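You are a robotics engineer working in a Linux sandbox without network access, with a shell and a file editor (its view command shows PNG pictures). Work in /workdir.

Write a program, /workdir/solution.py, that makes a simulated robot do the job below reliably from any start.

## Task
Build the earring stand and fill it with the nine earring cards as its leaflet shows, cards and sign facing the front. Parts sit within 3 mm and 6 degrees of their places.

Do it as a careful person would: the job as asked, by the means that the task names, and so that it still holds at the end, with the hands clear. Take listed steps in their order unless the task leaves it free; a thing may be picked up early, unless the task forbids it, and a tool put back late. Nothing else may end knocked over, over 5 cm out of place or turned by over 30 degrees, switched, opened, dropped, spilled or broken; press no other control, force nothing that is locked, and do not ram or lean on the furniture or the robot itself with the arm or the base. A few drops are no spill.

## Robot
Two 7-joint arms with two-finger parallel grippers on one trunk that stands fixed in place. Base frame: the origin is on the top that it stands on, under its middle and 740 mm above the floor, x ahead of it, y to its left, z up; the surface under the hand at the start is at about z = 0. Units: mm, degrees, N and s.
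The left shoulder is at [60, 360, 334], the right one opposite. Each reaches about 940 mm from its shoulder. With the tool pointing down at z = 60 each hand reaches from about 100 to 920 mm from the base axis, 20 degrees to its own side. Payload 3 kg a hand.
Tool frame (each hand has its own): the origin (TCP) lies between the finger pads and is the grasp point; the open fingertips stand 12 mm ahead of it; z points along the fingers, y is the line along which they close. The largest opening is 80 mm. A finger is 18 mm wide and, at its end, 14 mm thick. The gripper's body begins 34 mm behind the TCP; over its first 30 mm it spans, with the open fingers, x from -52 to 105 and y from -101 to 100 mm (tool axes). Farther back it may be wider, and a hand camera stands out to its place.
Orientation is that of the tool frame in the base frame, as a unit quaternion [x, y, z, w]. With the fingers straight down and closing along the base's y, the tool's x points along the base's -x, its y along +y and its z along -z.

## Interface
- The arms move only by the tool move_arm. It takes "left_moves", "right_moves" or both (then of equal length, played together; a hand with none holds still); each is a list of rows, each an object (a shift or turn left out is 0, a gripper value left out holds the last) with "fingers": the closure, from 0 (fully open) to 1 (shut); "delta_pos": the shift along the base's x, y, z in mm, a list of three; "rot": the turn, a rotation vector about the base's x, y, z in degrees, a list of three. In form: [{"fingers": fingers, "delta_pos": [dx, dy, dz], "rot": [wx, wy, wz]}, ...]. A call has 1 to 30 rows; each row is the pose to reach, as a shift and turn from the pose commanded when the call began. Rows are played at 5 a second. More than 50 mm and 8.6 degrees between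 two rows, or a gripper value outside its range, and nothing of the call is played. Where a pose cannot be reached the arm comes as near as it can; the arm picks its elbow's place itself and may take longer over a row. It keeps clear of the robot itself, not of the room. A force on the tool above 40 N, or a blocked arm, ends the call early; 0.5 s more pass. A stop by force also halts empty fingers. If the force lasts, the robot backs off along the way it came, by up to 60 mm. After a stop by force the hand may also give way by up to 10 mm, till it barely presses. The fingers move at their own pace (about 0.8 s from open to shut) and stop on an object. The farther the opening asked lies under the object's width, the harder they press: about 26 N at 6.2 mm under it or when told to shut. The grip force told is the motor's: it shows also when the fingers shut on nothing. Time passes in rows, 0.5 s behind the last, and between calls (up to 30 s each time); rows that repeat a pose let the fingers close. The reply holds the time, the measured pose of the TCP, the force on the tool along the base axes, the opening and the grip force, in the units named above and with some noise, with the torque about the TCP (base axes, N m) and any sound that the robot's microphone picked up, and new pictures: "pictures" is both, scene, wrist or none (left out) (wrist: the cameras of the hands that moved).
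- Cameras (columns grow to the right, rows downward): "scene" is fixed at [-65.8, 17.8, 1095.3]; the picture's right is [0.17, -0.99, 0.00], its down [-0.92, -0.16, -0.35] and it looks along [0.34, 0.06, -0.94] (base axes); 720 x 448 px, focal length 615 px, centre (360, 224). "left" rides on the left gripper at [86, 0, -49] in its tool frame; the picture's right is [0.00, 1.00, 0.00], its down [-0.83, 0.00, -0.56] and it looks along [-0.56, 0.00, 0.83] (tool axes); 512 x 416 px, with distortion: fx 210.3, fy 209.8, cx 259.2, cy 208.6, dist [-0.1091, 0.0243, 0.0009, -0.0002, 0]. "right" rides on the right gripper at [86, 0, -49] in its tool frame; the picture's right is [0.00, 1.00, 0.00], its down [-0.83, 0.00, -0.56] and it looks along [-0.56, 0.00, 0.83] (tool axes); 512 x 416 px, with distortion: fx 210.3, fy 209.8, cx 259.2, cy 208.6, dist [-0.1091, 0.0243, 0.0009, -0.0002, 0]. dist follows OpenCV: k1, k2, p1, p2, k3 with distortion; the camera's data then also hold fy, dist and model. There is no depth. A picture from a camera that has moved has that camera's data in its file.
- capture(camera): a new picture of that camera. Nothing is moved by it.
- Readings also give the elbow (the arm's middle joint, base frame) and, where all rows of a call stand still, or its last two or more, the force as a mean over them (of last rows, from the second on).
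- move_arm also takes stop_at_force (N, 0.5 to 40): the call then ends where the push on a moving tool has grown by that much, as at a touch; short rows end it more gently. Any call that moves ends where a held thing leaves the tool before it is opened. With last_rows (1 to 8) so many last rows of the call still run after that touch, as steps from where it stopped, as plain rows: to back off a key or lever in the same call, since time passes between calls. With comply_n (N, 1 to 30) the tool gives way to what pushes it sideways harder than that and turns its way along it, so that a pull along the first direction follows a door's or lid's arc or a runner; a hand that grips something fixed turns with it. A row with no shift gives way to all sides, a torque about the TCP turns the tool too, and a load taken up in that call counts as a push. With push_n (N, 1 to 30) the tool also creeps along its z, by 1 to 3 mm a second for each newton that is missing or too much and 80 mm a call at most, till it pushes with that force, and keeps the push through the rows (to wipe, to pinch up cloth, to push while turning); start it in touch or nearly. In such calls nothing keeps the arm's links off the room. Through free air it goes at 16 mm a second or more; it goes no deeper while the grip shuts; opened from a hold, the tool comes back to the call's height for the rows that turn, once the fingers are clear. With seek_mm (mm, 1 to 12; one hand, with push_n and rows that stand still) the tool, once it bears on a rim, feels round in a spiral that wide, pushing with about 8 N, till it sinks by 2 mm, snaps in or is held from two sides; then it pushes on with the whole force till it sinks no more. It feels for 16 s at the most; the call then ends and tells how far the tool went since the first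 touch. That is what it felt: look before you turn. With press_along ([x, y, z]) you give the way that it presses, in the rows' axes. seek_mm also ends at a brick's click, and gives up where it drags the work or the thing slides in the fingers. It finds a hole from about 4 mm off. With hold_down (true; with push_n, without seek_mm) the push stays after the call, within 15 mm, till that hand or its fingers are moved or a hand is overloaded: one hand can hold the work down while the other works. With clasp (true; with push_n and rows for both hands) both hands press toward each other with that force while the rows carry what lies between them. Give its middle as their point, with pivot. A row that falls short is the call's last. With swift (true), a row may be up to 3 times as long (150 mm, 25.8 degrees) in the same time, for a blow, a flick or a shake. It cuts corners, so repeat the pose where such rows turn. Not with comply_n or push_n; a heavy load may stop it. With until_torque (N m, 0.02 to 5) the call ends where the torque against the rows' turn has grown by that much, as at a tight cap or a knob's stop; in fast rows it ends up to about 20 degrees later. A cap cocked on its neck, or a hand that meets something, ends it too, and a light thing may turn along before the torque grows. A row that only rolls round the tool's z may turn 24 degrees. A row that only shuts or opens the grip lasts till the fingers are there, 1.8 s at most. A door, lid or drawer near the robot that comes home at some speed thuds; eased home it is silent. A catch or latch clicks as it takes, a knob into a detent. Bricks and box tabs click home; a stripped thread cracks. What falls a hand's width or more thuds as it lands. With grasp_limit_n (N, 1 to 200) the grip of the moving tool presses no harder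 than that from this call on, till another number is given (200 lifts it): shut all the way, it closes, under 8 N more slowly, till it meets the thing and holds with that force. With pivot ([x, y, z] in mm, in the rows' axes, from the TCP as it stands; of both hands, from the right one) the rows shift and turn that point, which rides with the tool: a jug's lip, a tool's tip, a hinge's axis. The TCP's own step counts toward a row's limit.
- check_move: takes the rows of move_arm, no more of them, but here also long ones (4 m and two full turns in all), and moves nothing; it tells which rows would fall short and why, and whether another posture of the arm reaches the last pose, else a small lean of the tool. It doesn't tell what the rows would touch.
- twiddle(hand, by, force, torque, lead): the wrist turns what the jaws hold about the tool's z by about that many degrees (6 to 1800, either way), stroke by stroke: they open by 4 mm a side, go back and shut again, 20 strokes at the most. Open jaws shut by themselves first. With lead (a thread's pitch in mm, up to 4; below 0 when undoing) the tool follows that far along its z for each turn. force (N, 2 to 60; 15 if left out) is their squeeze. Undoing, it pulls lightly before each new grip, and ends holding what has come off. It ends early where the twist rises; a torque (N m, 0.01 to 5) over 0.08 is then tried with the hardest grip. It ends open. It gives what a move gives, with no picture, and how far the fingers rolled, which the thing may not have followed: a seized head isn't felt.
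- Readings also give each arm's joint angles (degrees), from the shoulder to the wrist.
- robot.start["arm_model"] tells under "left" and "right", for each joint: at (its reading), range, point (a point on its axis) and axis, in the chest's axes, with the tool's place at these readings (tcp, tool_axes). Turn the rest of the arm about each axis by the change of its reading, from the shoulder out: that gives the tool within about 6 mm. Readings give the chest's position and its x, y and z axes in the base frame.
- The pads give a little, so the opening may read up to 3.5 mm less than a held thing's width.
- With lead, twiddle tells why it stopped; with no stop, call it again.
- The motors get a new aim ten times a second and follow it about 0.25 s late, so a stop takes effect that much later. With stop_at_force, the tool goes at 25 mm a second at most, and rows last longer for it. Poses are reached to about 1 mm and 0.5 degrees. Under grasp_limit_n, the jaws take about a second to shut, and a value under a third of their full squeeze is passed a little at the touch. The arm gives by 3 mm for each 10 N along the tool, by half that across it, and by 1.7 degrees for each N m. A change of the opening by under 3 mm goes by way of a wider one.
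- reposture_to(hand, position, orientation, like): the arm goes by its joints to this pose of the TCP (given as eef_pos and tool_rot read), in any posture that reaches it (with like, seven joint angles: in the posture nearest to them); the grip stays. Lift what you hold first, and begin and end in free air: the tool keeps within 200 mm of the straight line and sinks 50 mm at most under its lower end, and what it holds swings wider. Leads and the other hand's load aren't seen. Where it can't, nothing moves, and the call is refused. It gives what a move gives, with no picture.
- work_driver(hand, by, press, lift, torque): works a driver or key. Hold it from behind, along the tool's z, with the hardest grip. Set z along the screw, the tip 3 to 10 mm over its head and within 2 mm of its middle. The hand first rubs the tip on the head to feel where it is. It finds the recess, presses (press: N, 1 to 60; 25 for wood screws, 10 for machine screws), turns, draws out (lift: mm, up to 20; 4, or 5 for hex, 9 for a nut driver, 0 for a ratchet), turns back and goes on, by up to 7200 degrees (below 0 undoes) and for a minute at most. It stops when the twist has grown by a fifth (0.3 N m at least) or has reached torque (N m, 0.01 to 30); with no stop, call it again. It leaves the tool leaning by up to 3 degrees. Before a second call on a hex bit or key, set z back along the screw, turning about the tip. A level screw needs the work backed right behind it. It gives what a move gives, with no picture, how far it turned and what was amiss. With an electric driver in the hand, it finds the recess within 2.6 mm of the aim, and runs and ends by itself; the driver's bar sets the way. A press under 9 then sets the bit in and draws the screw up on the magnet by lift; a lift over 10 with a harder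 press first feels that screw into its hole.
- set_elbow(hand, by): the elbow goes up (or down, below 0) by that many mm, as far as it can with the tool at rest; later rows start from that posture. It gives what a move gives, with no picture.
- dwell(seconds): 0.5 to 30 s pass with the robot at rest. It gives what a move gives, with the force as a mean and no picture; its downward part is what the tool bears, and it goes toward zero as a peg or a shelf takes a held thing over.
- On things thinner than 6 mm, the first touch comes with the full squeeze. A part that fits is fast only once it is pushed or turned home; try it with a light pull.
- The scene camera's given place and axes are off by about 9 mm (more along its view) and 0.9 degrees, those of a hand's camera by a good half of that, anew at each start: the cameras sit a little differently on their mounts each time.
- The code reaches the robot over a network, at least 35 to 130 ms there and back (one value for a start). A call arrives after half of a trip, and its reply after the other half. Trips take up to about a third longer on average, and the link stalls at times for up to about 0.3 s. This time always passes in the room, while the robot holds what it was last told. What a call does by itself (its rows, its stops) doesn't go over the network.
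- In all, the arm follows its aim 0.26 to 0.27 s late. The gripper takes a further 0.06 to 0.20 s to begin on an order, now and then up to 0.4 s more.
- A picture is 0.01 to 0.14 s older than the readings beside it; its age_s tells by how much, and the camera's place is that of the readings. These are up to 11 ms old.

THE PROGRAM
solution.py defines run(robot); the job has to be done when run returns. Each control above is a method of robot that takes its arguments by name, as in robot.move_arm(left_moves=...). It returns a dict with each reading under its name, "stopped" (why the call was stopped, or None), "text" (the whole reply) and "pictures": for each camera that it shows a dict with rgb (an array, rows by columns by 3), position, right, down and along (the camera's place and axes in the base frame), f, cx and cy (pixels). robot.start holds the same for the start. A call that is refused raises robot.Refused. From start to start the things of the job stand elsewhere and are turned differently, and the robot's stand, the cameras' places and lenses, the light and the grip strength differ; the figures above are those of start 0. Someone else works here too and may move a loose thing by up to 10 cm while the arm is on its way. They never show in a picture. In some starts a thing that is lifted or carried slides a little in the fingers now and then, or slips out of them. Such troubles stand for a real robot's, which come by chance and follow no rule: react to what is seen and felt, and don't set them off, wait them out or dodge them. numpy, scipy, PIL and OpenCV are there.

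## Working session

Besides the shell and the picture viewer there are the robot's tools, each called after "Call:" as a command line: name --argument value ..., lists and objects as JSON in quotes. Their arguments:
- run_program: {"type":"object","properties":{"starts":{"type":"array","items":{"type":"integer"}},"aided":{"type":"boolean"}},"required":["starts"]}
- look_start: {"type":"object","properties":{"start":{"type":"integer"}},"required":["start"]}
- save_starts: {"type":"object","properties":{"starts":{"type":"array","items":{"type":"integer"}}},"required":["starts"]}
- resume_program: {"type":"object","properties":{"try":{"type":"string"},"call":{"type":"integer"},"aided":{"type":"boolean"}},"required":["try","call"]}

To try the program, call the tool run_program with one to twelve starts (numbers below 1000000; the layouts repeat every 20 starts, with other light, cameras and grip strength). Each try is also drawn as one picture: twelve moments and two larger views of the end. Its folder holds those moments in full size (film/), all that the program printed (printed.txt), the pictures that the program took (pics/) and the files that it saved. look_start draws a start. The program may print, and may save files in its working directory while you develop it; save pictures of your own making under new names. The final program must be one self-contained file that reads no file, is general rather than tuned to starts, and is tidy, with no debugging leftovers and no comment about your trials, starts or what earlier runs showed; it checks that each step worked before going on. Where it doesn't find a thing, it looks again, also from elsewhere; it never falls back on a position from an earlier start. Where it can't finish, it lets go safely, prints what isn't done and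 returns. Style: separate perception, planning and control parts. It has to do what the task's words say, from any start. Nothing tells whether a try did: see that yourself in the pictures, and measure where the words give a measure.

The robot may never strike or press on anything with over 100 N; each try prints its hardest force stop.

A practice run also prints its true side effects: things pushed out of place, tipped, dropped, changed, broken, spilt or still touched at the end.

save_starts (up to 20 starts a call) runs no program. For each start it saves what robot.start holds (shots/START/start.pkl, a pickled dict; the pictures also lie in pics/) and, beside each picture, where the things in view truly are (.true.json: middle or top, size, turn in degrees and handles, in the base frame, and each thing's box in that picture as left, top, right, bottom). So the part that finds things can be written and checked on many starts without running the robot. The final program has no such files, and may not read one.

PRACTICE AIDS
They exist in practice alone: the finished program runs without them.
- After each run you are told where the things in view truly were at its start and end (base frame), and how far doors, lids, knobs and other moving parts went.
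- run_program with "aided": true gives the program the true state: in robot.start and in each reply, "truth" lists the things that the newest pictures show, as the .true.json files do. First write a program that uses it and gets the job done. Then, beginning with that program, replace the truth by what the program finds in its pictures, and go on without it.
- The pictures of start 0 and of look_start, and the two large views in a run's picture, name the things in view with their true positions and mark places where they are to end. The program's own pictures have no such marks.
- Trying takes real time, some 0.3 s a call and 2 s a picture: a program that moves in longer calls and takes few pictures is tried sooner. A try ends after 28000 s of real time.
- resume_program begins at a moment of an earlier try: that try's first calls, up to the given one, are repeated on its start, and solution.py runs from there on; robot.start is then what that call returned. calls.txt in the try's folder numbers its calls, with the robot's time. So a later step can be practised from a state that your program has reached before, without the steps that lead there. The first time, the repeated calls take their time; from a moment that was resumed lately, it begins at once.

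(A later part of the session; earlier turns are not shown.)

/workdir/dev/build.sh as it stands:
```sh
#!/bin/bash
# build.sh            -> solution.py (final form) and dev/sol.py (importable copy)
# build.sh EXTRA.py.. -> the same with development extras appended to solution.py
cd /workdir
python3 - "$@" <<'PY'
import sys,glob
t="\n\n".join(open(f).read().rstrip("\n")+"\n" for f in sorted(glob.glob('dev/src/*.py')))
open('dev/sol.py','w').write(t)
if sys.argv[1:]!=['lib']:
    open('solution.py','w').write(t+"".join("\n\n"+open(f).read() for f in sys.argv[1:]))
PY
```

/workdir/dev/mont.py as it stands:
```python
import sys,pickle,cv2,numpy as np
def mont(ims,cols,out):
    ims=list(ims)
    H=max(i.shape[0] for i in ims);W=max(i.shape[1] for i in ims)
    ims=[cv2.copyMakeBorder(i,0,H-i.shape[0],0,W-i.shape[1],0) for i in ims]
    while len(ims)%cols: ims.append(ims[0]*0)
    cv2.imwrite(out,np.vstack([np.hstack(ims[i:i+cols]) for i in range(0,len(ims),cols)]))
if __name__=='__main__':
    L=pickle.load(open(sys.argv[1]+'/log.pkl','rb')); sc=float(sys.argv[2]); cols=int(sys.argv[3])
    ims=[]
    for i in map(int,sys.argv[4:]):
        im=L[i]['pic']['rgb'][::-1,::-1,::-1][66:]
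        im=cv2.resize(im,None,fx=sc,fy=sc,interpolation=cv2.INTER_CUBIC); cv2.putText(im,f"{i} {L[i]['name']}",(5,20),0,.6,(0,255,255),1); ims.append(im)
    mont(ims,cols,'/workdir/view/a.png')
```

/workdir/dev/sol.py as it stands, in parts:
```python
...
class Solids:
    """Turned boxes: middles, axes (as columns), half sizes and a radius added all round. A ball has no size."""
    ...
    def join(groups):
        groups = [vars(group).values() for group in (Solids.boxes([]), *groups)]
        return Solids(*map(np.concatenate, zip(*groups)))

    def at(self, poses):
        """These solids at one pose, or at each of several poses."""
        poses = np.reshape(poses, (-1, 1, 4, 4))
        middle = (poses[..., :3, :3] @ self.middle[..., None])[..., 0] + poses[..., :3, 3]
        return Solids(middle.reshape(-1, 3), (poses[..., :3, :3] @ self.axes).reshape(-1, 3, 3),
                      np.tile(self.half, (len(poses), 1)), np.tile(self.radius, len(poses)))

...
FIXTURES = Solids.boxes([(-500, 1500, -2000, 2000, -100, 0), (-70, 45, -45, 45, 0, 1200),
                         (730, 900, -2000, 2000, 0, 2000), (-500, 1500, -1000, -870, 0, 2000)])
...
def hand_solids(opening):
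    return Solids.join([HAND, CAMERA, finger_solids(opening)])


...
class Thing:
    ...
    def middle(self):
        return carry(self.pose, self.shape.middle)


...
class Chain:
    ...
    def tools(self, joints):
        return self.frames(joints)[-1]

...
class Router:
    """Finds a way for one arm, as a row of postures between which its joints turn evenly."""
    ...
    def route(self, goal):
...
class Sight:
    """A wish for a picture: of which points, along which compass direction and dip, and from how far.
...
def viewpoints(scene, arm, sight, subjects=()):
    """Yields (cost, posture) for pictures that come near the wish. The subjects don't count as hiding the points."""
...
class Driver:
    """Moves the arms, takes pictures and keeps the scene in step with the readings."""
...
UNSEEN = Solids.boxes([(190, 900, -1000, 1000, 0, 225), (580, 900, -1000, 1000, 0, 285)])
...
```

```bash
cd /workdir; cat dev/src/30_kinematics.py dev/src/31_routes.py dev/src/40_control.py dev/src/50_survey.py
```

```text
# ======================================================================================================
# Planning
# ======================================================================================================

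UPPER_ARM = np.array([82.5, 0.0, 316.0])
FOREARM = np.array([-82.5, 0.0, 384.0])
WRIST_OFFSET = 88.0
TOOL_LENGTH = 207.0


def spin(axis, degrees):
    """Rotation matrices about y (axis 1) or z (axis 2)."""
    cos, sin = np.cos(np.radians(degrees)), np.sin(np.radians(degrees))
    i, j = (axis + 1) % 3, (axis + 2) % 3
    matrices = np.zeros((len(degrees), 3, 3))
    matrices[:, axis, axis] = 1
    matrices[:, i, i], matrices[:, i, j], matrices[:, j, i], matrices[:, j, j] = cos, -sin, sin, cos
    return matrices


class Chain:
    """The kinematics of one arm, in terms of its joint readings."""

    def __init__(self, model, chest):
        self.shoulder = np.add(model["point"][0], chest)
        self.signs = np.array([np.sign(model["axis"][0][2]), 1.0] * 4)[:7]
        self.low, self.high = np.array(model["range"], float).T

    def frames(self, joints):
        q = np.reshape(joints, (-1, 7)) * self.signs
        first = spin(2, q[:, 0])
        upper = first @ spin(1, q[:, 1]) @ spin(2, q[:, 2])
        fore = upper @ spin(1, q[:, 3])
        last = fore @ spin(2, q[:, 4]) @ spin(1, q[:, 5])
        elbow = self.shoulder + upper @ UPPER_ARM
        wrist = elbow + fore @ FOREARM
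        tool = np.tile(np.eye(4), (len(q), 1, 1))
        tool[:, :3, :3] = last @ spin(2, q[:, 6])
        tool[:, :3, 3] = wrist + last @ (-WRIST_OFFSET, 0, TOOL_LENGTH)
        return first, upper, fore, last, elbow, wrist, tool

    def tools(self, joints):
        return self.frames(joints)[-1]

    def balls(self, joints):
        """Balls (x, y, z, radius) that fill the moving links, from the shoulder to the flange."""
        first, upper, fore, last, elbow, wrist, _ = self.frames(joints)
        balls = [(self.shoulder + first @ (0, y, 0), 68) for y in (-62, 62)]
        balls += [(self.shoulder + upper @ (0, 0, z), r) for z, r in ((80, 85), (160, 66), (240, 66))]
        balls += [(elbow + upper @ (0, y, 0), 63) for y in (-52, 52)]
        balls += [(wrist + fore @ (0, 0, -z), 64) for z in (300, 220)]
        balls += [(wrist + fore @ (0, 0, -z) + last @ (0, y, 0), 52) for z in (140, 70) for y in (-55, 55)]
        balls += [(wrist + last @ (0, y, 0), 55) for y in (-72, 0, 72)]
        balls += [(wrist + last @ (-WRIST_OFFSET, 0, z), r) for z, r in ((-35, 52), (20, 52), (65, 56))]
        return np.stack([np.c_[middle, np.full(len(middle), radius)] for middle, radius in balls], 1)

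    def foot(self):
        """Balls that fill the column under the shoulder."""
        x, y, _ = self.shoulder
        return np.array([(x - 15, y, 20, 95), (x, y, 110, 68), (x, y, 190, 68), (x, y, 260, 80)], float)

    def postures(self, tool):
        """All the postures that reach the pose, for a fine row of angles of the last joint."""
        q7 = np.arange(self.low[6], self.high[6], 2.0) * self.signs[6]
        last = tool[:3, :3] @ spin(2, -q7)
        reach = tool[:3, 3] - last @ (-WRIST_OFFSET, 0, TOOL_LENGTH) - self.shoulder
        a, b = np.linalg.norm(UPPER_ARM), np.linalg.norm(FOREARM)
        with np.errstate(invalid="ignore"):
            q4 = np.degrees(np.arccos((dot(reach, reach) - a * a - b * b) / (2 * a * b))
                            + np.arcsin(UPPER_ARM[0] / a) - np.arcsin(FOREARM[0] / b))
            in_fore = spin(1, -q4) @ UPPER_ARM + FOREARM
            in_last = np.einsum("nij,ni->nj", last, reach)
            swing = np.degrees(np.arccos(in_fore[:, 2] / np.hypot(in_last[:, 0], in_last[:, 2])))
        found = []
        for side in (1, -1):
            q6 = side * swing - np.degrees(np.arctan2(in_last[:, 0], in_last[:, 2]))
            rolled = np.einsum("nij,nj->ni", spin(1, q6), in_last) * np.sign(in_fore[:, :1])
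            q5 = -np.degrees(np.arctan2(rolled[:, 1], rolled[:, 0]))
            upper = last @ spin(1, -q6) @ spin(2, -q5) @ spin(1, -q4)
            for lean in (1, -1):
                q1 = np.degrees(np.arctan2(lean * upper[:, 1, 2], lean * upper[:, 0, 2]))
                q2 = lean * np.degrees(np.arccos(np.clip(upper[:, 2, 2], -1, 1)))
                q3 = np.degrees(np.arctan2(lean * upper[:, 2, 1], -lean * upper[:, 2, 0]))
                found.append(np.stack([q1, q2, q3, q4, q5, q6, q7], 1) * self.signs)
        found = np.concatenate(found)
        return found[np.all((found > self.low + 1) & (found < self.high - 1), axis=1)]

    def strain(self, joints):
        """How awkward postures are: near the joints' ends, stretched out, or with the elbow swung aside."""
        room = np.minimum(joints - self.low, self.high - joints)
        room[:, 3] = np.minimum(2 * (self.high[3] - joints[:, 3]), (joints[:, 3] - 35) / 2)
        return (4 * np.sum(np.maximum(1 - room / 20, 0) ** 2, axis=1)
                + (joints[:, 2] / 80) ** 2 + (joints[:, 4] / 90) ** 2 + ((joints[:, 6] + 45) / 300) ** 2)


@dataclass(eq=False)
class Arm:
    """What is known of one arm. `aim` is the commanded pose, `grip` the pose of the load in the tool frame."""
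    hand: str
    chain: Chain
    mount: np.ndarray = field(default_factory=GIVEN_MOUNT.copy)
    tool: np.ndarray = None
    aim: np.ndarray = None
    joints: np.ndarray = None
    opening: float = WIDEST
    load: Thing = None
    grip: np.ndarray = None

    @property
    def side(self):
        return np.sign(self.chain.shoulder[1])

    @property
    def parked(self):
        """A posture high up at the arm's own side, out of the other arm's way."""
        return np.array([40.0 * self.side * self.chain.signs[0], -40, 0, 122, 0, 98, -30])

    def gripper(self):
        """The hand and its load, in the tool frame."""
        load = [self.load.shape.solids.at(self.grip)] if self.load else []
        return Solids.join([hand_solids(self.opening)] + load)

    def solids(self, joints=None):
        tool = self.tool if joints is None else self.chain.tools(joints)
        links = self.chain.balls(self.joints if joints is None else joints)
        return Solids.join([Solids.balls(links), Solids.balls(self.chain.foot()), hand_solids(self.opening).at(tool)])


@dataclass
class Scene:
    arms: dict
    fixtures: Solids
    things: list = field(default_factory=list)

    def partner(self, arm):
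        return self.arms[OTHER[arm.hand]]

    def obstacles(self, arm, without=(), partner_joints=None):
        things = [thing for thing in self.things if thing is not arm.load and thing not in without]
        return Solids.join([self.fixtures, solids_of(things), self.partner(arm).solids(partner_joints)])
AMPLE = 30.0


def hand_room(gripper, tools, obstacles, enough=AMPLE):
    """The gap round the gripper at each of the poses."""
    return gripper.at(tools).gaps(obstacles, enough).reshape(len(tools), -1).min(1)


def link_room(chain, joints, gripper, obstacles):
    """For each posture the least gap of the arm's links to the obstacles, to each other and to the gripper."""
    balls, tools = chain.balls(joints), chain.tools(joints)
    middles, radii = balls[..., :3], balls[..., 3]
    outer = obstacles.distances(middles.reshape(-1, 3)).min(1).reshape(radii.shape) - radii
    trunk = np.concatenate([np.tile(chain.foot(), (len(balls), 1, 1)), balls[:, :4]], axis=1)
    wrist = balls[:, -6:, None]
    folded = length(wrist[..., :3] - trunk[:, None, :, :3]) - wrist[..., 3] - trunk[:, None, :, 3]
    local = (trunk[..., :3] - tools[:, None, :3, 3]) @ tools[:, :3, :3]
    own = gripper.distances(local.reshape(-1, 3)).min(1).reshape(len(balls), -1) - trunk[..., 3]
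    return np.min([outer.min(1), folded.min((1, 2)), own.min(1)], axis=0)


def nearest_posture(chain, tool, joints):
    postures = chain.postures(tool)
    return postures[length(postures - joints).argmin()] if len(postures) else None


def best_postures(arm, tools, gripper, obstacles):
    """The cost and the postures of the easiest way through a row of nearby poses, or None."""
    rows = [arm.chain.postures(tools[0])]
    for before, tool in zip(tools, tools[1:]):
        postures = arm.chain.postures(tool)
        if not len(postures) or not len(rows[0]):
            return None
        change = length(rows[-1][:, None] - postures)
        smooth = change.min(1) < 8 + np.dot(apart(before, tool), (0.5, 2.5))
        rows = [row[smooth] for row in rows + [postures[change.argmin(1)]]]
    if not len(rows[0]):
        return None
    cost = np.max([arm.chain.strain(row) for row in rows], axis=0) + length(rows[-1] - arm.joints) / 400
    order = np.argsort(cost)[:36:3]
    room = np.min([link_room(arm.chain, row[order], gripper, obstacles) for row in rows], axis=0)
    cost = np.where(room > 4, cost[order] + 4 * np.maximum(1 - room / AMPLE, 0) ** 2, np.inf)
    return (cost.min(), [row[order[cost.argmin()]] for row in rows]) if np.isfinite(cost.min()) else None


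def cheapest_first(rough_costs, work_out):
    """Yields (cost, result) in rising order. work_out(index) gives (extra cost, result) or None, and is put off."""
    ready = []
    for index in np.argsort(rough_costs)[:np.isfinite(rough_costs).sum()]:
        while ready and ready[0][0] <= rough_costs[index] + 0.5:
            yield heapq.heappop(ready)[::2]
        found = work_out(index)
        if found:
            heapq.heappush(ready, (rough_costs[index] + found[0], index, found[1]))
    yield from (entry[::2] for entry in sorted(ready))


class Router:
    """Finds a way for one arm, as a row of postures between which its joints turn evenly."""

    def __init__(self, scene, arm):
        self.chain, self.start = arm.chain, arm.joints
        self.gripper, self.obstacles = arm.gripper(), scene.obstacles(arm)

    def room(self, joints):
        return np.c_[hand_room(self.gripper, self.chain.tools(joints), self.obstacles),
                     link_room(self.chain, joints, self.gripper, self.obstacles)]

    def is_clear(self, a, b):
        joints = np.linspace(a, b, int(np.abs(b - a).max() / 3) + 3)
        room = self.room(joints)
        gone = np.linspace(0, np.abs(b - a).max(), len(joints))[:, None]
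        needed = np.minimum(room[0] + 0.4 * gone, room[-1] + 0.4 * gone[::-1]) - 4
        return np.all(room > np.clip(needed, np.minimum(np.minimum(room[0], room[-1]) - 1, 2), (22, 6)))

    def way_points(self, goal):
        """Ever more postures that a way may lead through: none, those above its ends, those anywhere near."""
        yield []
        lifted = [nearest_posture(self.chain, shift(*by) @ self.chain.tools(end)[0], end) for end in (self.start, goal)
                  for by in ((0, 0, 70), (0, 0, 160), (40, 0, 260))]
        yield [joints for joints in lifted if joints is not None]
        random = np.random.default_rng(0)
        for spread in (12, 25, 40):
            near = self.start + random.uniform(0, 1, (14, 1)) * (goal - self.start) + random.normal(0, spread, (14, 7))
            yield list(np.clip(near - (0, 0, 0, 20, 0, 0, 0), self.chain.low + 8, self.chain.high - 8))

    def route(self, goal):
        nodes, known = [self.start, goal], {}
        for more in self.way_points(goal):
            nodes += [joints for joints in more if self.room(joints).min() > 15]
            queue, done = [(0.0, [0])], set()
            while queue:
                cost, path = heapq.heappop(queue)
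                leg = tuple(path[-2:])
                if path[-1] in done:
                    continue
                if leg not in known:
                    known[leg] = len(leg) == 1 or self.is_clear(nodes[leg[0]], nodes[leg[1]])
                if not known[leg]:
                    continue
                if path[-1] == 1:
                    return [joints for a, b in zip(path, path[1:]) for joints in self.split(nodes[a], nodes[b])]
                done.add(path[-1])
                for k in set(range(len(nodes))) - done:
                    heapq.heappush(queue, (cost + 30 + length(nodes[k] - nodes[path[-1]]), path + [k]))
        return None

    def split(self, a, b):
        """Cuts a leg into pieces on which the tool keeps near the straight line."""
        places = self.chain.tools(np.linspace(a, b, 9))[:, :3, 3]
        bow = length(places - np.linspace(places[0], places[-1], 9)).max()
        if bow < 150 and places[:, 2].min() > min(places[0, 2], places[-1, 2]) - 35:
            return [b]
        return self.split(a, (a + b) / 2) + self.split((a + b) / 2, b)


@dataclass
class Sight:
    """A wish for a picture: of which points, along which compass direction and dip, and from how far.
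    `swing` tells how freely the direction may differ, `roll_cost` how firm the wish for the camera's roll is."""
    points: np.ndarray
    azimuth: float
    dip: float
    distance: float
    swing: float = 30.0
    roll: float = 180.0
    roll_cost: float = 0.3


def viewpoints(scene, arm, sight, subjects=()):
    """Yields (cost, posture) for pictures that come near the wish. The subjects don't count as hiding the points."""
    obstacles, gripper = scene.obstacles(arm), arm.gripper()
    cover = Solids.join([solids_of(thing for thing in scene.things if thing not in subjects), scene.partner(arm).solids()])
    points = np.reshape(sight.points, (-1, 3))
    rolls = {sight.roll + off: sight.roll_cost * abs(off) / 90 for off in range(-135, 181, 45)}
    to_tool = np.array([turn(y=90) @ turn(z=roll - 90) @ turn(x=-15) @ inverse(arm.mount) for roll in rolls])
    tools, costs = [], []
    for swung, dipped, farther in itertools.product(np.arange(-2, 2.1, 0.5), (-12, 0, 12, 24), (1, 1.3, 1.7)):
        eye = (shift(*points.mean(0)) @ turn(z=sight.azimuth + swung * sight.swing) @ turn(y=sight.dip + dipped)
               @ shift(-sight.distance * farther))
        cost = swung ** 2 + (dipped / 15) ** 2 + 4 * (farther - 1) + 8 * cover.hide(eye[:3, 3], points).mean()
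        tools += list(eye @ to_tool)
        costs += [cost + extra for extra in rolls.values()]

    def work_out(index):
        if hand_room(gripper, tools[index][None], obstacles)[0] > 18:
            found = best_postures(arm, [tools[index]], gripper, obstacles)
            return found and (found[0] / 2, found[1][0])
        return None

    return cheapest_first(np.array(costs), work_out)
# ======================================================================================================
# Control
# ======================================================================================================

class Driver:
    """Moves the arms, takes pictures and keeps the scene in step with the readings."""

    def __init__(self, robot):
        self.robot = robot
        start = robot.start
        arms = {hand: Arm(hand, Chain(start["arm_model"][hand], start["chest position"])) for hand in HANDS}
        self.scene = Scene(arms, FIXTURES)
        self.read(start)
        for arm in arms.values():
            arm.aim = arm.tool

    def read(self, reply):
        for hand, arm in self.scene.arms.items():
            arm.tool = pose_of(reply[hand + "_eef_pos"], Rotation.from_quat(reply[hand + "_tool_rot"]).as_matrix())
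            arm.joints = np.array(reply[hand + "_joint angles"], float)
            arm.opening = reply[hand + "_width"]
            if arm.load:
                arm.load.pose = arm.tool @ arm.grip
        return reply

    def look(self, arm):
        picture = self.robot.capture(camera=arm.hand)["pictures"][arm.hand]
        axes = Rotation.from_matrix(np.transpose([picture[key] for key in ("right", "down", "along")])).as_matrix()
        tool = pose_of(arm.tool[:3, 3], axes @ GIVEN_MOUNT[:3, :3].T)
        own = Solids.join([HAND, finger_solids(arm.opening)]).at(tool)
        cover = Solids.join([own, Solids.balls(arm.chain.foot()), self.scene.partner(arm).solids()])
        return View(picture, tool, arm.mount, cover)

    def travel(self, arm, goal):
        """Takes the arm to a posture through free air. Tells whether there was a way."""
        route = Router(self.scene, arm).route(goal)
        for joints in route or ():
            tool = arm.chain.tools(joints)[0]
            try:
                reply = self.read(self.robot.reposture_to(
                    hand=arm.hand, position=tool[:3, 3].tolist(), like=joints.tolist(),
                    orientation=Rotation.from_matrix(tool[:3, :3]).as_quat().tolist()))
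            except self.robot.Refused:
                return False
            arm.aim = arm.tool if reply["stopped"] else tool
            if reply["stopped"]:
                raise Trouble(f"the {arm.hand} arm was stopped on its way")
        return route is not None

    def park(self, arm):
        if np.abs(arm.joints - arm.parked).max() > 10 and not self.travel(arm, arm.parked):
            raise Trouble(f"the {arm.hand} arm finds no way aside")

    def look_at(self, arm, sight, subjects=()):
        """A picture that comes near the wish, or None."""
        for _, joints in itertools.islice(viewpoints(self.scene, arm, sight, subjects), 4):
            if self.travel(arm, joints):
                self.read(self.robot.dwell(seconds=0.5))
                return self.look(arm)
        return None
# ======================================================================================================
# The job
# ======================================================================================================

# Until the table has been seen, the arms keep out of where the tallest parts and the leaflets could be.
UNSEEN = Solids.boxes([(190, 900, -1000, 1000, 0, 225), (580, 900, -1000, 1000, 0, 285)])
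KIT = {BASE: 1, HOLDER: 1, RACK: 1, RAIL: 3, SIGN: 1}


class Survey:
    """Finds the kit and the leaflets, and how the cameras sit on the hands."""

    def __init__(self, driver):
        self.driver, self.scene, self.views = driver, driver.scene, []
        self.mounts = [arm.mount for arm in self.scene.arms.values()]

    def take(self, sights_of):
        """Each arm in turn takes the pictures that sights_of(arm) wishes for."""
        views = []
        for arm in sorted(self.scene.arms.values(), key=lambda arm: -length(arm.joints - arm.parked)):
            self.driver.park(self.scene.partner(arm))
            views += [self.driver.look_at(arm, sight) for sight in sights_of(arm)]
        views = [view for view in views if view]
        self.views += views
        return views

    def overview(self, x, ys):
        self.take(lambda arm: [Sight((x, y * arm.side, 0), 0, 90, 440, swing=10, roll_cost=2) for y in ys])

    def circle(self, base, wishes):
        def sights(arm):
            ahead = base.middle - arm.chain.shoulder
            azimuth = np.degrees(np.arctan2(ahead[1], ahead[0]))
            return [Sight(carry(base.pose, BASE.corners[1::2] + 2 * UP), azimuth + swung, dip, distance, 20, roll, 4)
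                    for swung, dip, distance, roll in wishes]
        return self.take(sights)

    def missing(self, shape):
        return KIT[shape] - sum(thing.shape is shape for thing in self.scene.things)

    def find_all(self, shapes):
        """Finds the things of these shapes, looking from further places while one is missing."""
        builders = {BASE: base_at, HOLDER: holder_at, RACK: lambda pose: rack_at(pose, self.views),
                    RAIL: lambda pose: [Thing("rail", RAIL, pose)], SIGN: lambda pose: [Thing("sign", SIGN, pose)]}
        for x, ys in ((0, ()), (300, (700, 370, 40)), (520, (650, 330, 10))):
            if ys:
                self.overview(x, ys)
            chart = Chart(self.views)
            for shape in shapes:
                spots = chart.spots(shape, also=["black"] * (shape is RACK))
                for _ in range(self.missing(shape)):
                    yaws = (0, 180) if shape in (BASE, HOLDER) else (0,)
                    self.scene.things += find(builders[shape], spots, self.views, self.scene.things, yaws)
            if not any(map(self.missing, shapes)):
                return
        raise Trouble("a part of the kit was not found")

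    def run(self):
        scene = self.scene
        scene.fixtures = Solids.join([FIXTURES, UNSEEN])
        self.overview(410, (560, 170))
        self.find_all([BASE])
        base = scene.things[0]
        self.circle(base, ((0, 80, 340, 90), (0, 75, 340, 270), (0, 65, 420, 0)))
        calibrate(base, self.views, self.mounts)
        scene.things += Chart(self.views).leaflets()
        self.find_all([HOLDER, RACK, RAIL, SIGN])
        scene.fixtures = FIXTURES
        self.circle(base, ((-40, 45, 200, 180), (0, 75, 170, 90), (40, 45, 200, 180)))
        calibrate(base, self.views, self.mounts)
```

```bash
cd /workdir; cat dev/x_debug.py dev/x_survey.py dev/dlib.py dev/layouts.py; cat runs/013_start11/dbg.txt; cat runs/013_start11/calls.txt; ls runs/013_start11 runs
```

```text
import os,pickle,time,traceback
np.set_printoptions(suppress=True,precision=2,linewidth=200)
DBG=dict(views=[],fits=[],marks=[],truth=[]); _out=open('dbg.txt','w')
def P(*a): print(*a,file=_out,flush=True)
def _shape(s):
    for k,v in {**globals(),**CARDS}.items():
        if v is s: return k
    return tuple(np.c_[s.low,s.high].ravel())
def _things(T): return [(t.name,_shape(t.shape),t.pose.copy()) for t in T]
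class _Robot:
    def __init__(s,r): s.r=r; s.start=r.start; s.Refused=r.Refused; s.n=0; s.t=0; s.last=r.start
    def __getattr__(s,k):
        def f(**kw):
            s.n+=1
            try: rep=getattr(s.r,k)(**kw)
            except s.r.Refused as e: P('REFUSED',s.n,k,str(e)[:200],kw.get('hand'),s.last.get(kw.get('hand','')+'_joint angles'),np.round(kw.get('like',0),1).tolist()); raise
            s.t=rep.get('t',s.t); s.last={**s.last,**rep}
            if rep.get('stopped') and 'as much as was asked' not in rep['stopped']: P('STOPPED',s.n,k,rep['stopped'][:200])
            odd=[l for l in rep['text'].splitlines() if not l.startswith(('left_','right_','chest','t:','stopped')) and k!='capture']
            if odd: P('TEXT',s.n,k,' | '.join(odd)[:200])
            if k=='capture' and 'truth' in rep: DBG['truth'].append((len(DBG['views']),rep['truth']))
            return rep
        return f
_look=Driver.look
def look(s,arm):
    v=_look(s,arm); v.index=len(DBG['views']); v.hand=arm.hand
    DBG['views'].append(dict(hand=arm.hand,call=s.robot.n,pic={k:x for k,x in v.picture.items() if k!='rgb'},tool=v.tool,cover=vars(v.cover))); DBG['scene']=s.scene
    return v
Driver.look=look
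_locate=locate
def locate(freedom,views,things,anchors=(),**k):
    T=list(dict.fromkeys([*freedom.things,*things,*anchors]))
    rec=dict(before=_things(T),n=len(freedom.things),frame=freedom.frame,spread=freedom.spread,views=[v.index for v in views],anchors=[T.index(a) for a in anchors],mounts=[v.mount.copy() for v in views],slack0=[v.slack for v in views])
    a=_locate(freedom,views,things,anchors,**k)
    rec.update(six=freedom.six,slack=[v.slack for v in views],agreed=a); DBG['fits'].append(rec)
    P(f'   fit{len(DBG["fits"])-1}',freedom.things[0].name,rec['views'],freedom.six,'agree %.2f doubt %.2f'%(a,freedom.doubt()))
    return a
def wrap(owner,name,show):
    f=getattr(owner,name) if owner else globals()[name]
    def g(*a,**k):
        r=f(*a,**k); show(r,*a,**k); return r
    setattr(owner,name,g) if owner else globals().__setitem__(name,g)
def debugged(main):
    def run(robot):
        r=_Robot(robot)
        try: main(r)
        finally:
            sc=DBG.pop('scene',None)
            if sc: DBG.update(things=_things(sc.things),mounts={h:a.mount for h,a in sc.arms.items()},start={k:v for k,v in robot.start.items() if k!='pictures'})
            P('END cpu %.0f s, %d views, %d calls, t %.0f'%(time.process_time(),len(DBG['views']),r.n,r.t))
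            pickle.dump(DBG,open('dbg.pkl','wb'))
    return run
@debugged
def run(robot):
    d=Driver(robot); s=Survey(d); s.run()
    P([six_of(inverse(GIVEN_MOUNT)@m) for m in s.mounts])
    sign=[t for t in d.scene.things if t.shape is SIGN][0]
    leaf=min((t for t in d.scene.things if t.name=='leaflet'),key=lambda t:length(t.middle-sign.middle))
    a=d.scene.arms['left']; d.park(d.scene.arms['right'])
    d.look_at(a,Sight(carry(leaf.pose,(-5,leaf.shape.middle[1],140)),heading(leaf.pose),40,230,10))
import os; os.environ['OMP_NUM_THREADS']=os.environ['OPENBLAS_NUM_THREADS']='1'
import sys,pickle,json,time,glob
sys.path.insert(0,'/workdir/dev')
import sol
from sol import *
from mont import mont
from layouts import truth
np.set_printoptions(suppress=True,precision=2,linewidth=200)
def true_things(T):
    out=[]
    for t in T:
        n=t['name']; yaw=t['yaw']+90
        if 'cheek' in n: sh=CHEEK
        elif 'post' in n: sh=POST
        elif 'rail' in n: sh=RAIL
        elif 'earring sign' in n: sh=SIGN
        elif 'earring card' in n: sh=CARDS[[k for k in CARDS if k in n][0]]
        elif 'stand base' in n: sh=BASE
        elif 'parts block' in n: sh=HOLDER
        elif 'card block' in n: sh=RACK
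        else: continue
        out.append(Thing(n,sh,shift(*t['centre'])@turn(z=yaw)@turn(y=-t['tilt'] if 'earring card' in n else 0)@shift(*-sh.middle)))
    return out
def views_of(run):
    L=pickle.load(open(f'/workdir/runs/{run}/log.pkl','rb')); M={h:GIVEN_MOUNT.copy() for h in HANDS}; V=[]
    for e in L:
        p=e['pic'];h=e['hand']
        ax=Rotation.from_matrix(np.transpose([p[k] for k in('right','down','along')])).as_matrix()
        if 'read' in e:
            r=e['read'];o=OTHER[h]
            tool=pose_of(r[h+'_eef_pos'],ax@GIVEN_MOUNT[:3,:3].T); ot=pose_of(r[o+'_eef_pos'],Rotation.from_quat(r[o+'_tool_rot']).as_matrix())
            cover=Solids.join([Solids.join([HAND,finger_solids(r[h+'_width'])]).at(tool),hand_solids(r[o+'_width']).at(ot)])
        else: tool=pose_of(e['eef'][:3,3],ax@GIVEN_MOUNT[:3,:3].T); cover=Solids(**e['cover'])
        V.append(View(p,tool,M[h],cover)); V[-1].hand=h; V[-1].name=e['name']
    return V,M
def draw(view,subjects,things,sc=2,crop=True,pad=25,label=''):
    im=cv2.resize(np.clip(view.picture['rgb'][...,::-1]*(150/np.exp(view.table_colour[1])),0,255).astype('u1'),None,fx=sc,fy=sc,interpolation=cv2.INTER_CUBIC); P=[]
    for t in subjects:
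        l=Outline(t,view,things)
        if not len(l.point): continue
        l.measure(2.); m=l.misses(); P+=list(l.pixel)
        for p,w,e in zip(l.pixel,l.worth,m):
            c=(0,255,0) if w>.3 and abs(e)<.7 else (0,255,255) if w>.3 and abs(e)<1.3 else (0,0,255)
            q=np.round((p+.5)*sc-.5).astype(int); im[q[1],q[0]]=c
            if sc>=2: im[q[1]:q[1]+2,q[0]:q[0]+2]=c
    if crop and P:
        lo=np.maximum((np.min(P,0)-pad)*sc,0).astype(int);hi=((np.max(P,0)+pad)*sc).astype(int); im=im[lo[1]:hi[1],lo[0]:hi[0]]
    if view.pose[2,1]>0: im=im[::-1,::-1]
    im=im.copy(); cv2.putText(im,label,(3,14),0,.5,(0,255,255),1)
    return im
FLAT=lambda a,b:(a,a,0,0,0,b)
def face_rows(t,v,T):
    l=Outline(t,v,T)
    if not len(l.point): return []
    l.measure(2.); e=t.shape.edges; rows=[]; m=l.misses()
    for i in np.flatnonzero(l.worth>.5):
        k=np.flatnonzero((length(e.point-l.local[0][i])<1e-6))[0]; r={}
        for n in e.normals[k]:
            a=np.abs(n).argmax()
            key=('xyz'[a]+'+-'[int(n[a]<0)],round(e.point[k][a],2)) if abs(n[a])>.9999 and t.shape is not POST or a==2 else ('r',0)
            r[key]=r.get(key,0)+(dot(n,l.local[2][i])*l.scale[i])*(np.sign(n[a]) if key[0]!='r' else .5 if t.shape is POST else 1)
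        rows.append((r,m[i]))
    return rows
def faces(rows):
    keys=sorted({k for r,_ in rows for k in r}); A=np.array([[r.get(k,0) for k in keys] for r,_ in rows]); b=np.array([m for _,m in rows]); x=np.zeros(len(keys))
    for c in(2,1,.5,.5):
        w=1/(1+((b-A@x)/c)**2); H=(A.T*w)@A+np.eye(len(keys))*.3; x=np.linalg.solve(H,(A.T*w)@b)
    sd=np.sqrt(np.diag(np.linalg.inv(H)))
    print('  '.join(f'{k[0]}{k[1]:g}>{k[1]+d:.2f}' for k,d,s in zip(keys,x,sd) if s<.5))
def shape_of(k): return Shape('white',[k]) if isinstance(k,tuple) else CARDS[k] if k in CARDS else getattr(sol,k)
def things_of(L): return [Thing(n,shape_of(k),p.copy()) for n,k,p in L]
class Run:
    def __init__(s,n):
        s.dir='/workdir/runs/%03d_start%d'%tuple(map(int,n.split('_'))); s.d=pickle.load(open(s.dir+'/dbg.pkl','rb')); s.startno=int(s.dir.split('start')[1])
        s.pics=sorted((f for f in glob.glob(s.dir+'/pics/*.png') if '/000_' not in f),key=lambda f:int(os.path.basename(f).split('_')[0]))
        s.mounts=s.d['mounts']; s.things=things_of(s.d['things'])
    def view(s,i,mount=None):
        e=s.d['views'][i]; v=View(dict(e['pic'],rgb=cv2.imread(s.pics[i])[...,::-1].copy()),e['tool'],s.mounts[e['hand']] if mount is None else mount,Solids(**e['cover'])); v.hand=e['hand']; v.index=i%len(s.pics); return v
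    def fit(s,k,after=True):
        r=s.d['fits'][k]; T=things_of(r['before']); V=[s.view(i,m) for i,m in zip(r['views'],r['mounts'])]; f=Freedom(T[:r['n']],r['frame'],r['spread'])
        for v,sl in zip(V,r['slack' if after else 'slack0']): v.slack=sl
        if after: f.set(r['six'])
        return f,V,T,[T[i] for i in r['anchors']]
import json,pickle,numpy as np
def truth(s):
    seen={}
    for c in ['scene','left','right']:
        d=json.load(open(f'/workdir/shots/{s}/pics/000_{c}.true.json'))
        for t in d['things']:
            seen[(t['name'],tuple(t['centre']))]=t
    return list(seen.values())
if __name__=='__main__':
  for s in range(20):
    T=truth(s); d=pickle.load(open(f'shots/{s}/start.pkl','rb'))
    g=lambda n:[(int(t['centre'][0]),int(t['centre'][1]),int(t['yaw'])) for t in T if n in t['name']]
    print(s,'cheek',g('cheek'),'rail',g('rail'),'sign',g('earring sign'))
    print('    pink',g('pink'),'nyellow',len(g('yellow')),'ndaisy',len(g('daisy')),'tilt',set(t['tilt'] for t in T if 'card' in t['name']), 'z',set(t['foot_top_z'][0] for t in T))
    print('    L',d['left_eef_pos'],d['left_tool_rot'],'R',d['right_eef_pos'],'cam',d['pictures']['scene']['position'],d['pictures']['scene']['f'], d['arm_model']['left']['point'][0],d['arm_model']['right']['point'][0],d['chest position'])
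    p=d['pictures']['left'];print('    ',{k:v for k,v in p.items() if k in('f','fy','cx','cy','dist','along')}, np.round(np.array(p['position'])-d['left_eef_pos'],1))
STOPPED 2 reposture_to stopped (right hand): the force on the tool passed its limit at 50 N (the readings are from after the stop); the commanded pose is now the measured one
TEXT 2 reposture_to stops so far: 1, the hardest at 50 N
END cpu 0 s, 0 views, 2 calls, t 3
1 1.9 s reposture_to
2 3.3 s reposture_to
runs:
003_start5
004_start0
006_start0
007_start0
008_start0
009_start0
010_start2
011_start19
011_start2
012_start0
012_start1
012_start3
012_start4
012_start5
012_start6
012_start7
012_start8
012_start9
013_start10
013_start11
013_start12
013_start13
013_start14
013_start15
013_start16
013_start17
013_start18

runs/013_start11:
calls.txt
dbg.pkl
dbg.txt
film
film.png
pics
printed.txt
solution.py
```

```bash
cd /workdir; cat runs/013_start11/printed.txt; ls runs/013_start11/film; dev/py - <<'E'
import pickle
for s in range(40):
    d=pickle.load(open(f'shots/{s}/start.pkl','rb'))
    print(s,d['left_eef_pos'],d['right_eef_pos'],d['left_tool_rot'],d['right_tool_rot'],d['arm_model']['left']['point'][0])
E
```

```text
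Traceback (most recent call last):
  File "solution.py", line 1196, in run
    try: main(r)
         ~~~~^^^
  File "solution.py", line 1207, in run
    d=Driver(robot); s=Survey(d); s.run()
                                  ~~~~~^^
  File "solution.py", line 1139, in run
    self.overview(410, (560, 170))
    ~~~~~~~~~~~~~^^^^^^^^^^^^^^^^^
  File "solution.py", line 1106, in overview
    self.take(lambda arm: [Sight((x, y * arm.side, 0), 0, 90, 440, swing=10, roll_cost=2) for y in ys])
    ~~~~~~~~~^^^^^^^^^^^^^^^^^^^^^^^^^^^^^^^^^^^^^^^^^^^^^^^^^^^^^^^^^^^^^^^^^^^^^^^^^^^^^^^^^^^^^^^^^^
  File "solution.py", line 1100, in take
    views += [self.driver.look_at(arm, sight) for sight in sights_of(arm)]
              ~~~~~~~~~~~~~~~~~~~^^^^^^^^^^^^
  File "solution.py", line 1073, in look_at
    if self.travel(arm, joints):
       ~~~~~~~~~~~^^^^^^^^^^^^^
  File "solution.py", line 1063, in travel
    raise Trouble(f"the {arm.hand} arm was stopped on its way")
<run_path>.Trouble: the right arm was stopped on its way
00_0s.png
01_0s.png
02_0s.png
03_0s.png
04_0s.png
05_0s.png
06_3s.png
07_3s.png
08_3s.png
09_3s.png
10_3s.png
11_3s.png
0 [485.3, 295.1, 324.5] [536.7, -125.2, 380.7] [0.0, 1.0, 0.0, 0.0] [0.0, 1.0, 0.0, 0.0] [60.0, 360.0, 0.0]
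1 [553.3, 84.7, 277.4] [454.0, -327.3, 321.2] [-0.001, 1.0, 0.0, 0.0] [0.0, 1.0, 0.0, 0.0] [60.0, 360.0, 0.0]
2 [68.3, 779.8, 381.9] [506.7, 101.3, 273.4] [0.0, 1.0, 0.0, 0.0] [0.0, 1.0, 0.0, 0.0] [60.0, 360.0, 0.0]
3 [512.6, 362.6, 276.2] [627.8, -62.0, 320.8] [0.0, 1.0, 0.0, 0.0] [0.0, 1.0, 0.0, 0.0] [60.0, 360.0, 0.0]
4 [540.0, 131.8, 343.5] [506.2, -438.2, 353.0] [0.0, 1.0, 0.0, 0.0] [0.0, 1.0, 0.0, 0.0] [60.0, 360.0, 0.0]
5 [664.7, 132.4, 291.9] [564.2, -333.9, 364.3] [0.0, 1.0, 0.0, 0.0] [0.0, 1.0, -0.001, 0.0] [60.0, 360.0, 0.0]
6 [536.5, 286.0, 339.0] [504.0, -113.0, 336.6] [0.0, 1.0, 0.0, 0.0] [0.0, 1.0, 0.0, 0.0] [60.0, 360.0, 0.0]
7 [469.1, 256.3, 322.9] [651.6, -170.6, 370.5] [0.0, 1.0, 0.0, 0.0] [0.0, 1.0, 0.0, 0.0] [60.0, 360.0, 0.0]
8 [616.7, 203.0, 306.5] [597.3, -333.4, 336.4] [0.0, 1.0, 0.0, 0.0] [0.0, 1.0, 0.0, 0.0] [60.0, 360.0, 0.0]
9 [587.4, 128.2, 283.7] [432.0, -355.9, 334.6] [0.0, 1.0, 0.0, 0.0] [0.0, 1.0, 0.0, 0.0] [60.0, 360.0, 0.0]
10 [518.1, 168.1, 323.7] [511.3, -250.8, 348.5] [0.0, 1.0, 0.0, 0.0] [0.0, 1.0, 0.0, 0.0] [60.0, 360.0, 0.0]
11 [497.8, 451.2, 274.5] [626.6, 2.4, 300.9] [0.0, 1.0, 0.0, 0.0] [0.0, 1.0, 0.0, 0.0] [60.0, 360.0, 0.0]
12 [448.0, 462.4, 363.7] [555.8, 66.8, 354.6] [0.0, 1.0, 0.0, 0.0] [0.0, 1.0, 0.0, 0.0] [60.0, 360.0, 0.0]
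13 [548.6, 111.9, 286.7] [430.4, -394.1, 293.7] [0.0, 1.0, 0.0, 0.0] [0.0, 1.0, 0.0, 0.0] [60.0, 360.0, 0.0]
14 [399.0, 491.5, 382.1] [534.4, 95.8, 333.2] [0.0, 1.0, 0.0, 0.0] [0.0, 1.0, 0.0, 0.0] [60.0, 360.0, 0.0]
15 [412.5, 542.9, 381.7] [556.1, 63.4, 334.5] [-0.001, 1.0, 0.0, 0.0] [0.0, 1.0, 0.0, 0.0] [60.0, 360.0, 0.0]
16 [443.2, 325.9, 328.4] [621.8, -231.8, 338.4] [0.0, 1.0, 0.0, 0.0] [0.0, 1.0, 0.0, 0.0] [60.0, 360.0, 0.0]
17 [549.5, 269.6, 292.2] [594.2, -141.7, 364.0] [0.0, 1.0, 0.0, 0.0] [0.0, 1.0, 0.0, 0.0] [60.0, 360.0, 0.0]
18 [647.4, 179.7, 304.8] [519.6, -211.6, 298.3] [0.0, 1.0, 0.0, 0.0] [0.0, 1.0, 0.0, 0.0] [60.0, 360.0, 0.0]
19 [651.7, 167.6, 359.5] [546.1, -419.6, 335.7] [-0.001, 1.0, 0.001, 0.001] [0.0, 1.0, 0.0, 0.0] [60.0, 360.0, 0.0]
20 [517.9, 292.7, 277.3] [578.6, -112.0, 289.7] [0.0, 1.0, 0.0, 0.0] [0.0, 1.0, 0.0, 0.0] [60.0, 360.0, 0.0]
21 [607.1, 81.4, 323.0] [472.0, -334.4, 306.1] [0.0, 1.0, 0.0, 0.0] [0.0, 1.0, 0.0, 0.0] [60.0, 360.0, 0.0]
22 [68.4, 779.9, 309.3] [550.0, 102.9, 290.7] [0.0, 1.0, 0.0, 0.0] [-0.001, 1.0, 0.0, 0.0] [60.0, 360.0, 0.0]
23 [565.2, 344.2, 334.3] [480.5, -67.1, 362.7] [0.0, 1.0, 0.0, 0.0] [0.0, 1.0, 0.0, 0.0] [60.0, 360.0, 0.0]
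24 [558.1, 42.0, 321.0] [428.8, -373.3, 353.3] [0.0, 1.0, 0.0, 0.0] [-0.001, 1.0, -0.002, -0.001] [60.0, 360.0, 0.0]
25 [544.1, 80.1, 340.6] [563.3, -321.4, 341.9] [0.0, 1.0, 0.0, 0.0] [0.0, 1.0, 0.0, 0.0] [60.0, 360.0, 0.0]
26 [539.3, 271.9, 272.7] [516.6, -120.2, 320.2] [0.0, 1.0, 0.0, 0.0] [0.0, 1.0, 0.0, 0.0] [60.0, 360.0, 0.0]
27 [543.7, 248.5, 362.2] [555.5, -190.4, 355.0] [0.0, 1.0, 0.0, 0.0] [0.0, 1.0, 0.0, 0.0] [60.0, 360.0, 0.0]
28 [498.9, 143.2, 315.3] [475.1, -296.0, 280.4] [0.0, 1.0, 0.0, 0.0] [0.0, 1.0, 0.0, 0.0] [60.0, 360.0, 0.0]
29 [480.5, 66.9, 380.4] [491.3, -400.7, 290.0] [0.0, 1.0, 0.0, 0.0] [0.0, 1.0, 0.0, 0.0] [60.0, 360.0, 0.0]
30 [535.0, 131.8, 315.7] [484.6, -189.0, 322.0] [0.0, 1.0, 0.0, 0.0] [0.0, 1.0, 0.0, 0.0] [60.0, 360.0, 0.0]
31 [499.0, 450.0, 290.7] [595.3, -103.3, 371.5] [0.0, 1.0, 0.0, 0.0] [0.0, 1.0, 0.0, 0.0] [60.0, 360.0, 0.0]
32 [68.6, 780.1, 336.0] [518.3, 90.6, 370.0] [0.0, 1.0, 0.0, 0.0] [0.0, 1.0, 0.0, 0.0] [60.0, 360.0, 0.0]
33 [553.8, 82.5, 287.5] [471.5, -415.0, 282.0] [0.0, 1.0, 0.0, 0.0] [0.0, 1.0, 0.0, 0.0] [60.0, 360.0, 0.0]
34 [431.0, 515.3, 356.1] [476.6, 91.8, 372.1] [-0.001, 1.0, 0.0, 0.0] [0.0, 1.0, 0.0, 0.0] [60.0, 360.0, 0.0]
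35 [398.0, 555.0, 381.9] [549.9, 104.8, 347.5] [-0.001, 1.0, 0.0, 0.0] [0.0, 1.0, 0.0, 0.0] [60.0, 360.0, 0.0]
36 [487.0, 327.7, 274.3] [662.9, -160.7, 356.8] [0.0, 1.0, 0.0, 0.0] [0.0, 1.0, 0.0, 0.0] [60.0, 360.0, 0.0]
37 [564.1, 379.7, 278.9] [638.6, -203.9, 292.2] [0.0, 1.0, 0.0, 0.0] [0.0, 1.0, 0.0, 0.0] [60.0, 360.0, 0.0]
38 [611.3, 284.2, 285.3] [564.9, -221.9, 324.9] [0.0, 1.0, 0.0, 0.0] [0.0, 1.0, 0.0, 0.0] [60.0, 360.0, 0.0]
39 [553.1, 85.6, 307.6] [465.4, -290.0, 370.4] [0.0, 1.0, 0.0, 0.0] [0.0, 1.0, 0.0, 0.0] [60.0, 360.0, 0.0]
```

View /workdir/runs/013_start11/film.png

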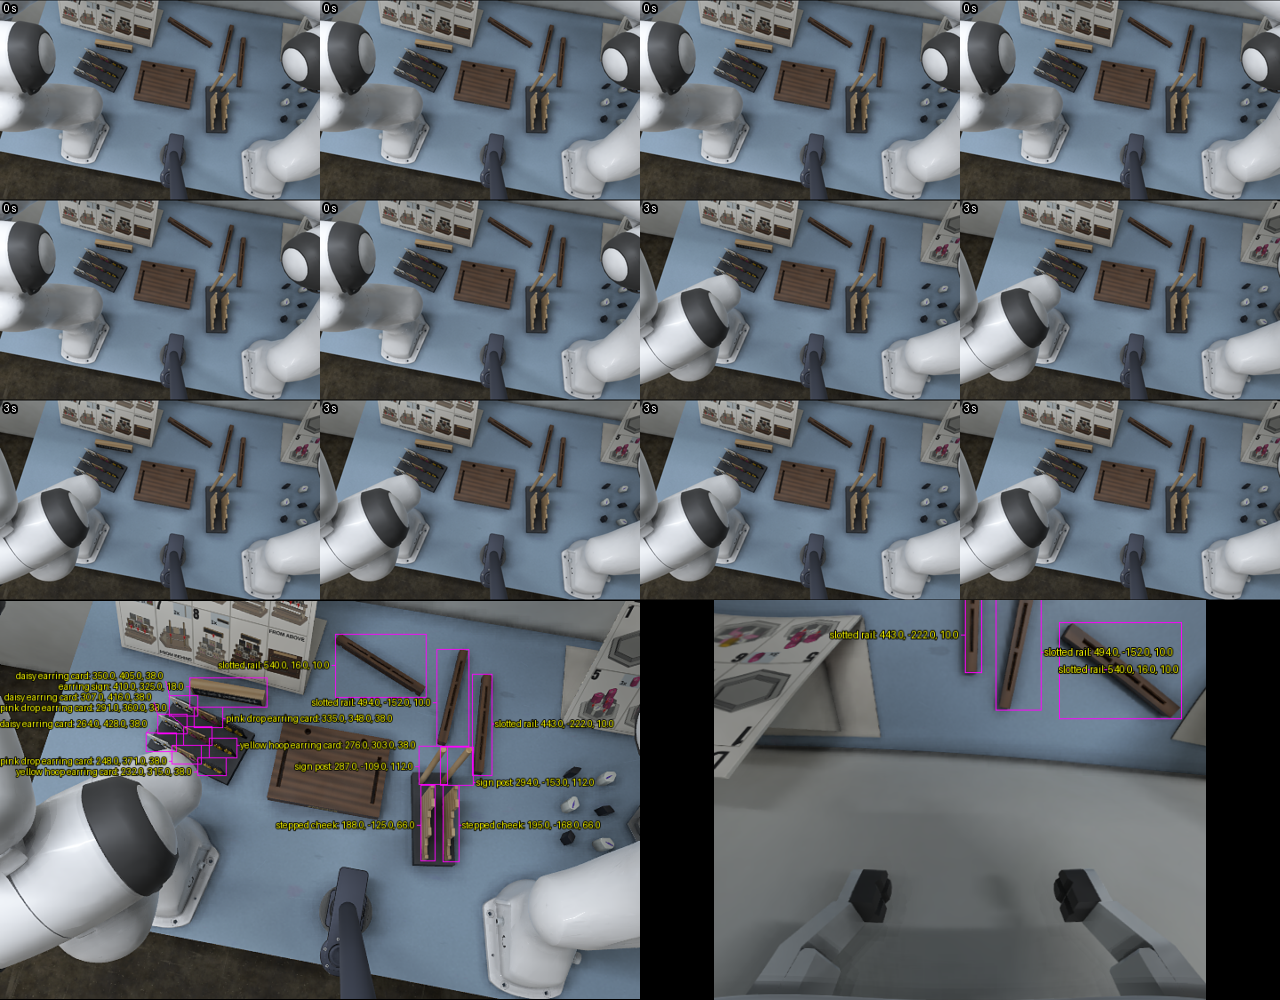

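```bash
cd /workdir; dev/build.sh lib; ls runs/013_start11/pics runs/013_start10/pics | head -30; dev/py - <<'E'
from dlib import *
class R: pass
r=R(); r.start=pickle.load(open('shots/11/start.pkl','rb'))
d=Driver(r); sc=d.scene; sc.fixtures=Solids.join([FIXTURES,UNSEEN])
L,Rr=sc.arms['left'],sc.arms['right']
L.joints=L.parked; L.tool=L.chain.tools(L.joints)[0]
c,j=next(viewpoints(sc,Rr,Sight((410,-560,0),0,90,440,swing=10,roll_cost=2)))
rt=Router(sc,Rr).route(j); print(Rr.joints,rt)
for q in np.linspace(Rr.joints,rt[0],12):
    t=Rr.chain.tools(q)[0]; s=hand_solids(80).at(t)
    print(t[:3,3],t[:3,2],(s.middle[:,0]+np.abs(s.axes[:,0]*s.half).sum(1)).max())
E
```

```text
runs/013_start10/pics:
000_left.json
000_left.png
000_right.json
000_right.png
000_scene.json
000_scene.png
005_left.json
005_left.png
008_left.json
008_left.png
013_right.json
013_right.png
017_right.json
017_right.png
021_right.json
021_right.png
025_right.json
025_right.png
029_right.json
029_right.png
034_left.json
034_left.png
038_left.json
038_left.png
042_left.json
042_left.png
046_left.json
046_left.png
050_left.json
[28.1 23.4  5.3 91.1 -2.3 65.6 34. ] [array([-24.34,  -5.4 ,   1.71, 117.6 ,  -7.15,  85.67, -21.  ])]
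[626.96   1.78 300.88] [ 0.  0. -1.] 679.9888523556465
[641.64 -58.68 308.62] [-0.02 -0.03 -1.  ] 696.1962917358379
[ 649.86 -119.24  316.03] [-0.04 -0.05 -1.  ] 706.3232551471667
[ 651.72 -179.16  323.09] [-0.07 -0.06 -1.  ] 710.3491044485414
[ 647.39 -237.74  329.79] [-0.1  -0.08 -0.99] 708.387168730906
[ 637.14 -294.32  336.11] [-0.13 -0.08 -0.99] 700.6280870759255
[ 621.31 -348.24  342.03] [-0.16 -0.08 -0.98] 687.338056183536
[ 600.31 -398.94  347.54] [-0.2  -0.08 -0.98] 668.8557040508565
[ 574.62 -445.88  352.62] [-0.23 -0.07 -0.97] 645.5875246473267
[ 544.77 -488.62  357.25] [-0.27 -0.05 -0.96] 618.0018517859762
[ 511.34 -526.76  361.42] [-0.3  -0.03 -0.95] 586.6214016063533
[ 474.96 -560.    365.13] [-0.33  0.   -0.94] 552.0144696634621
```

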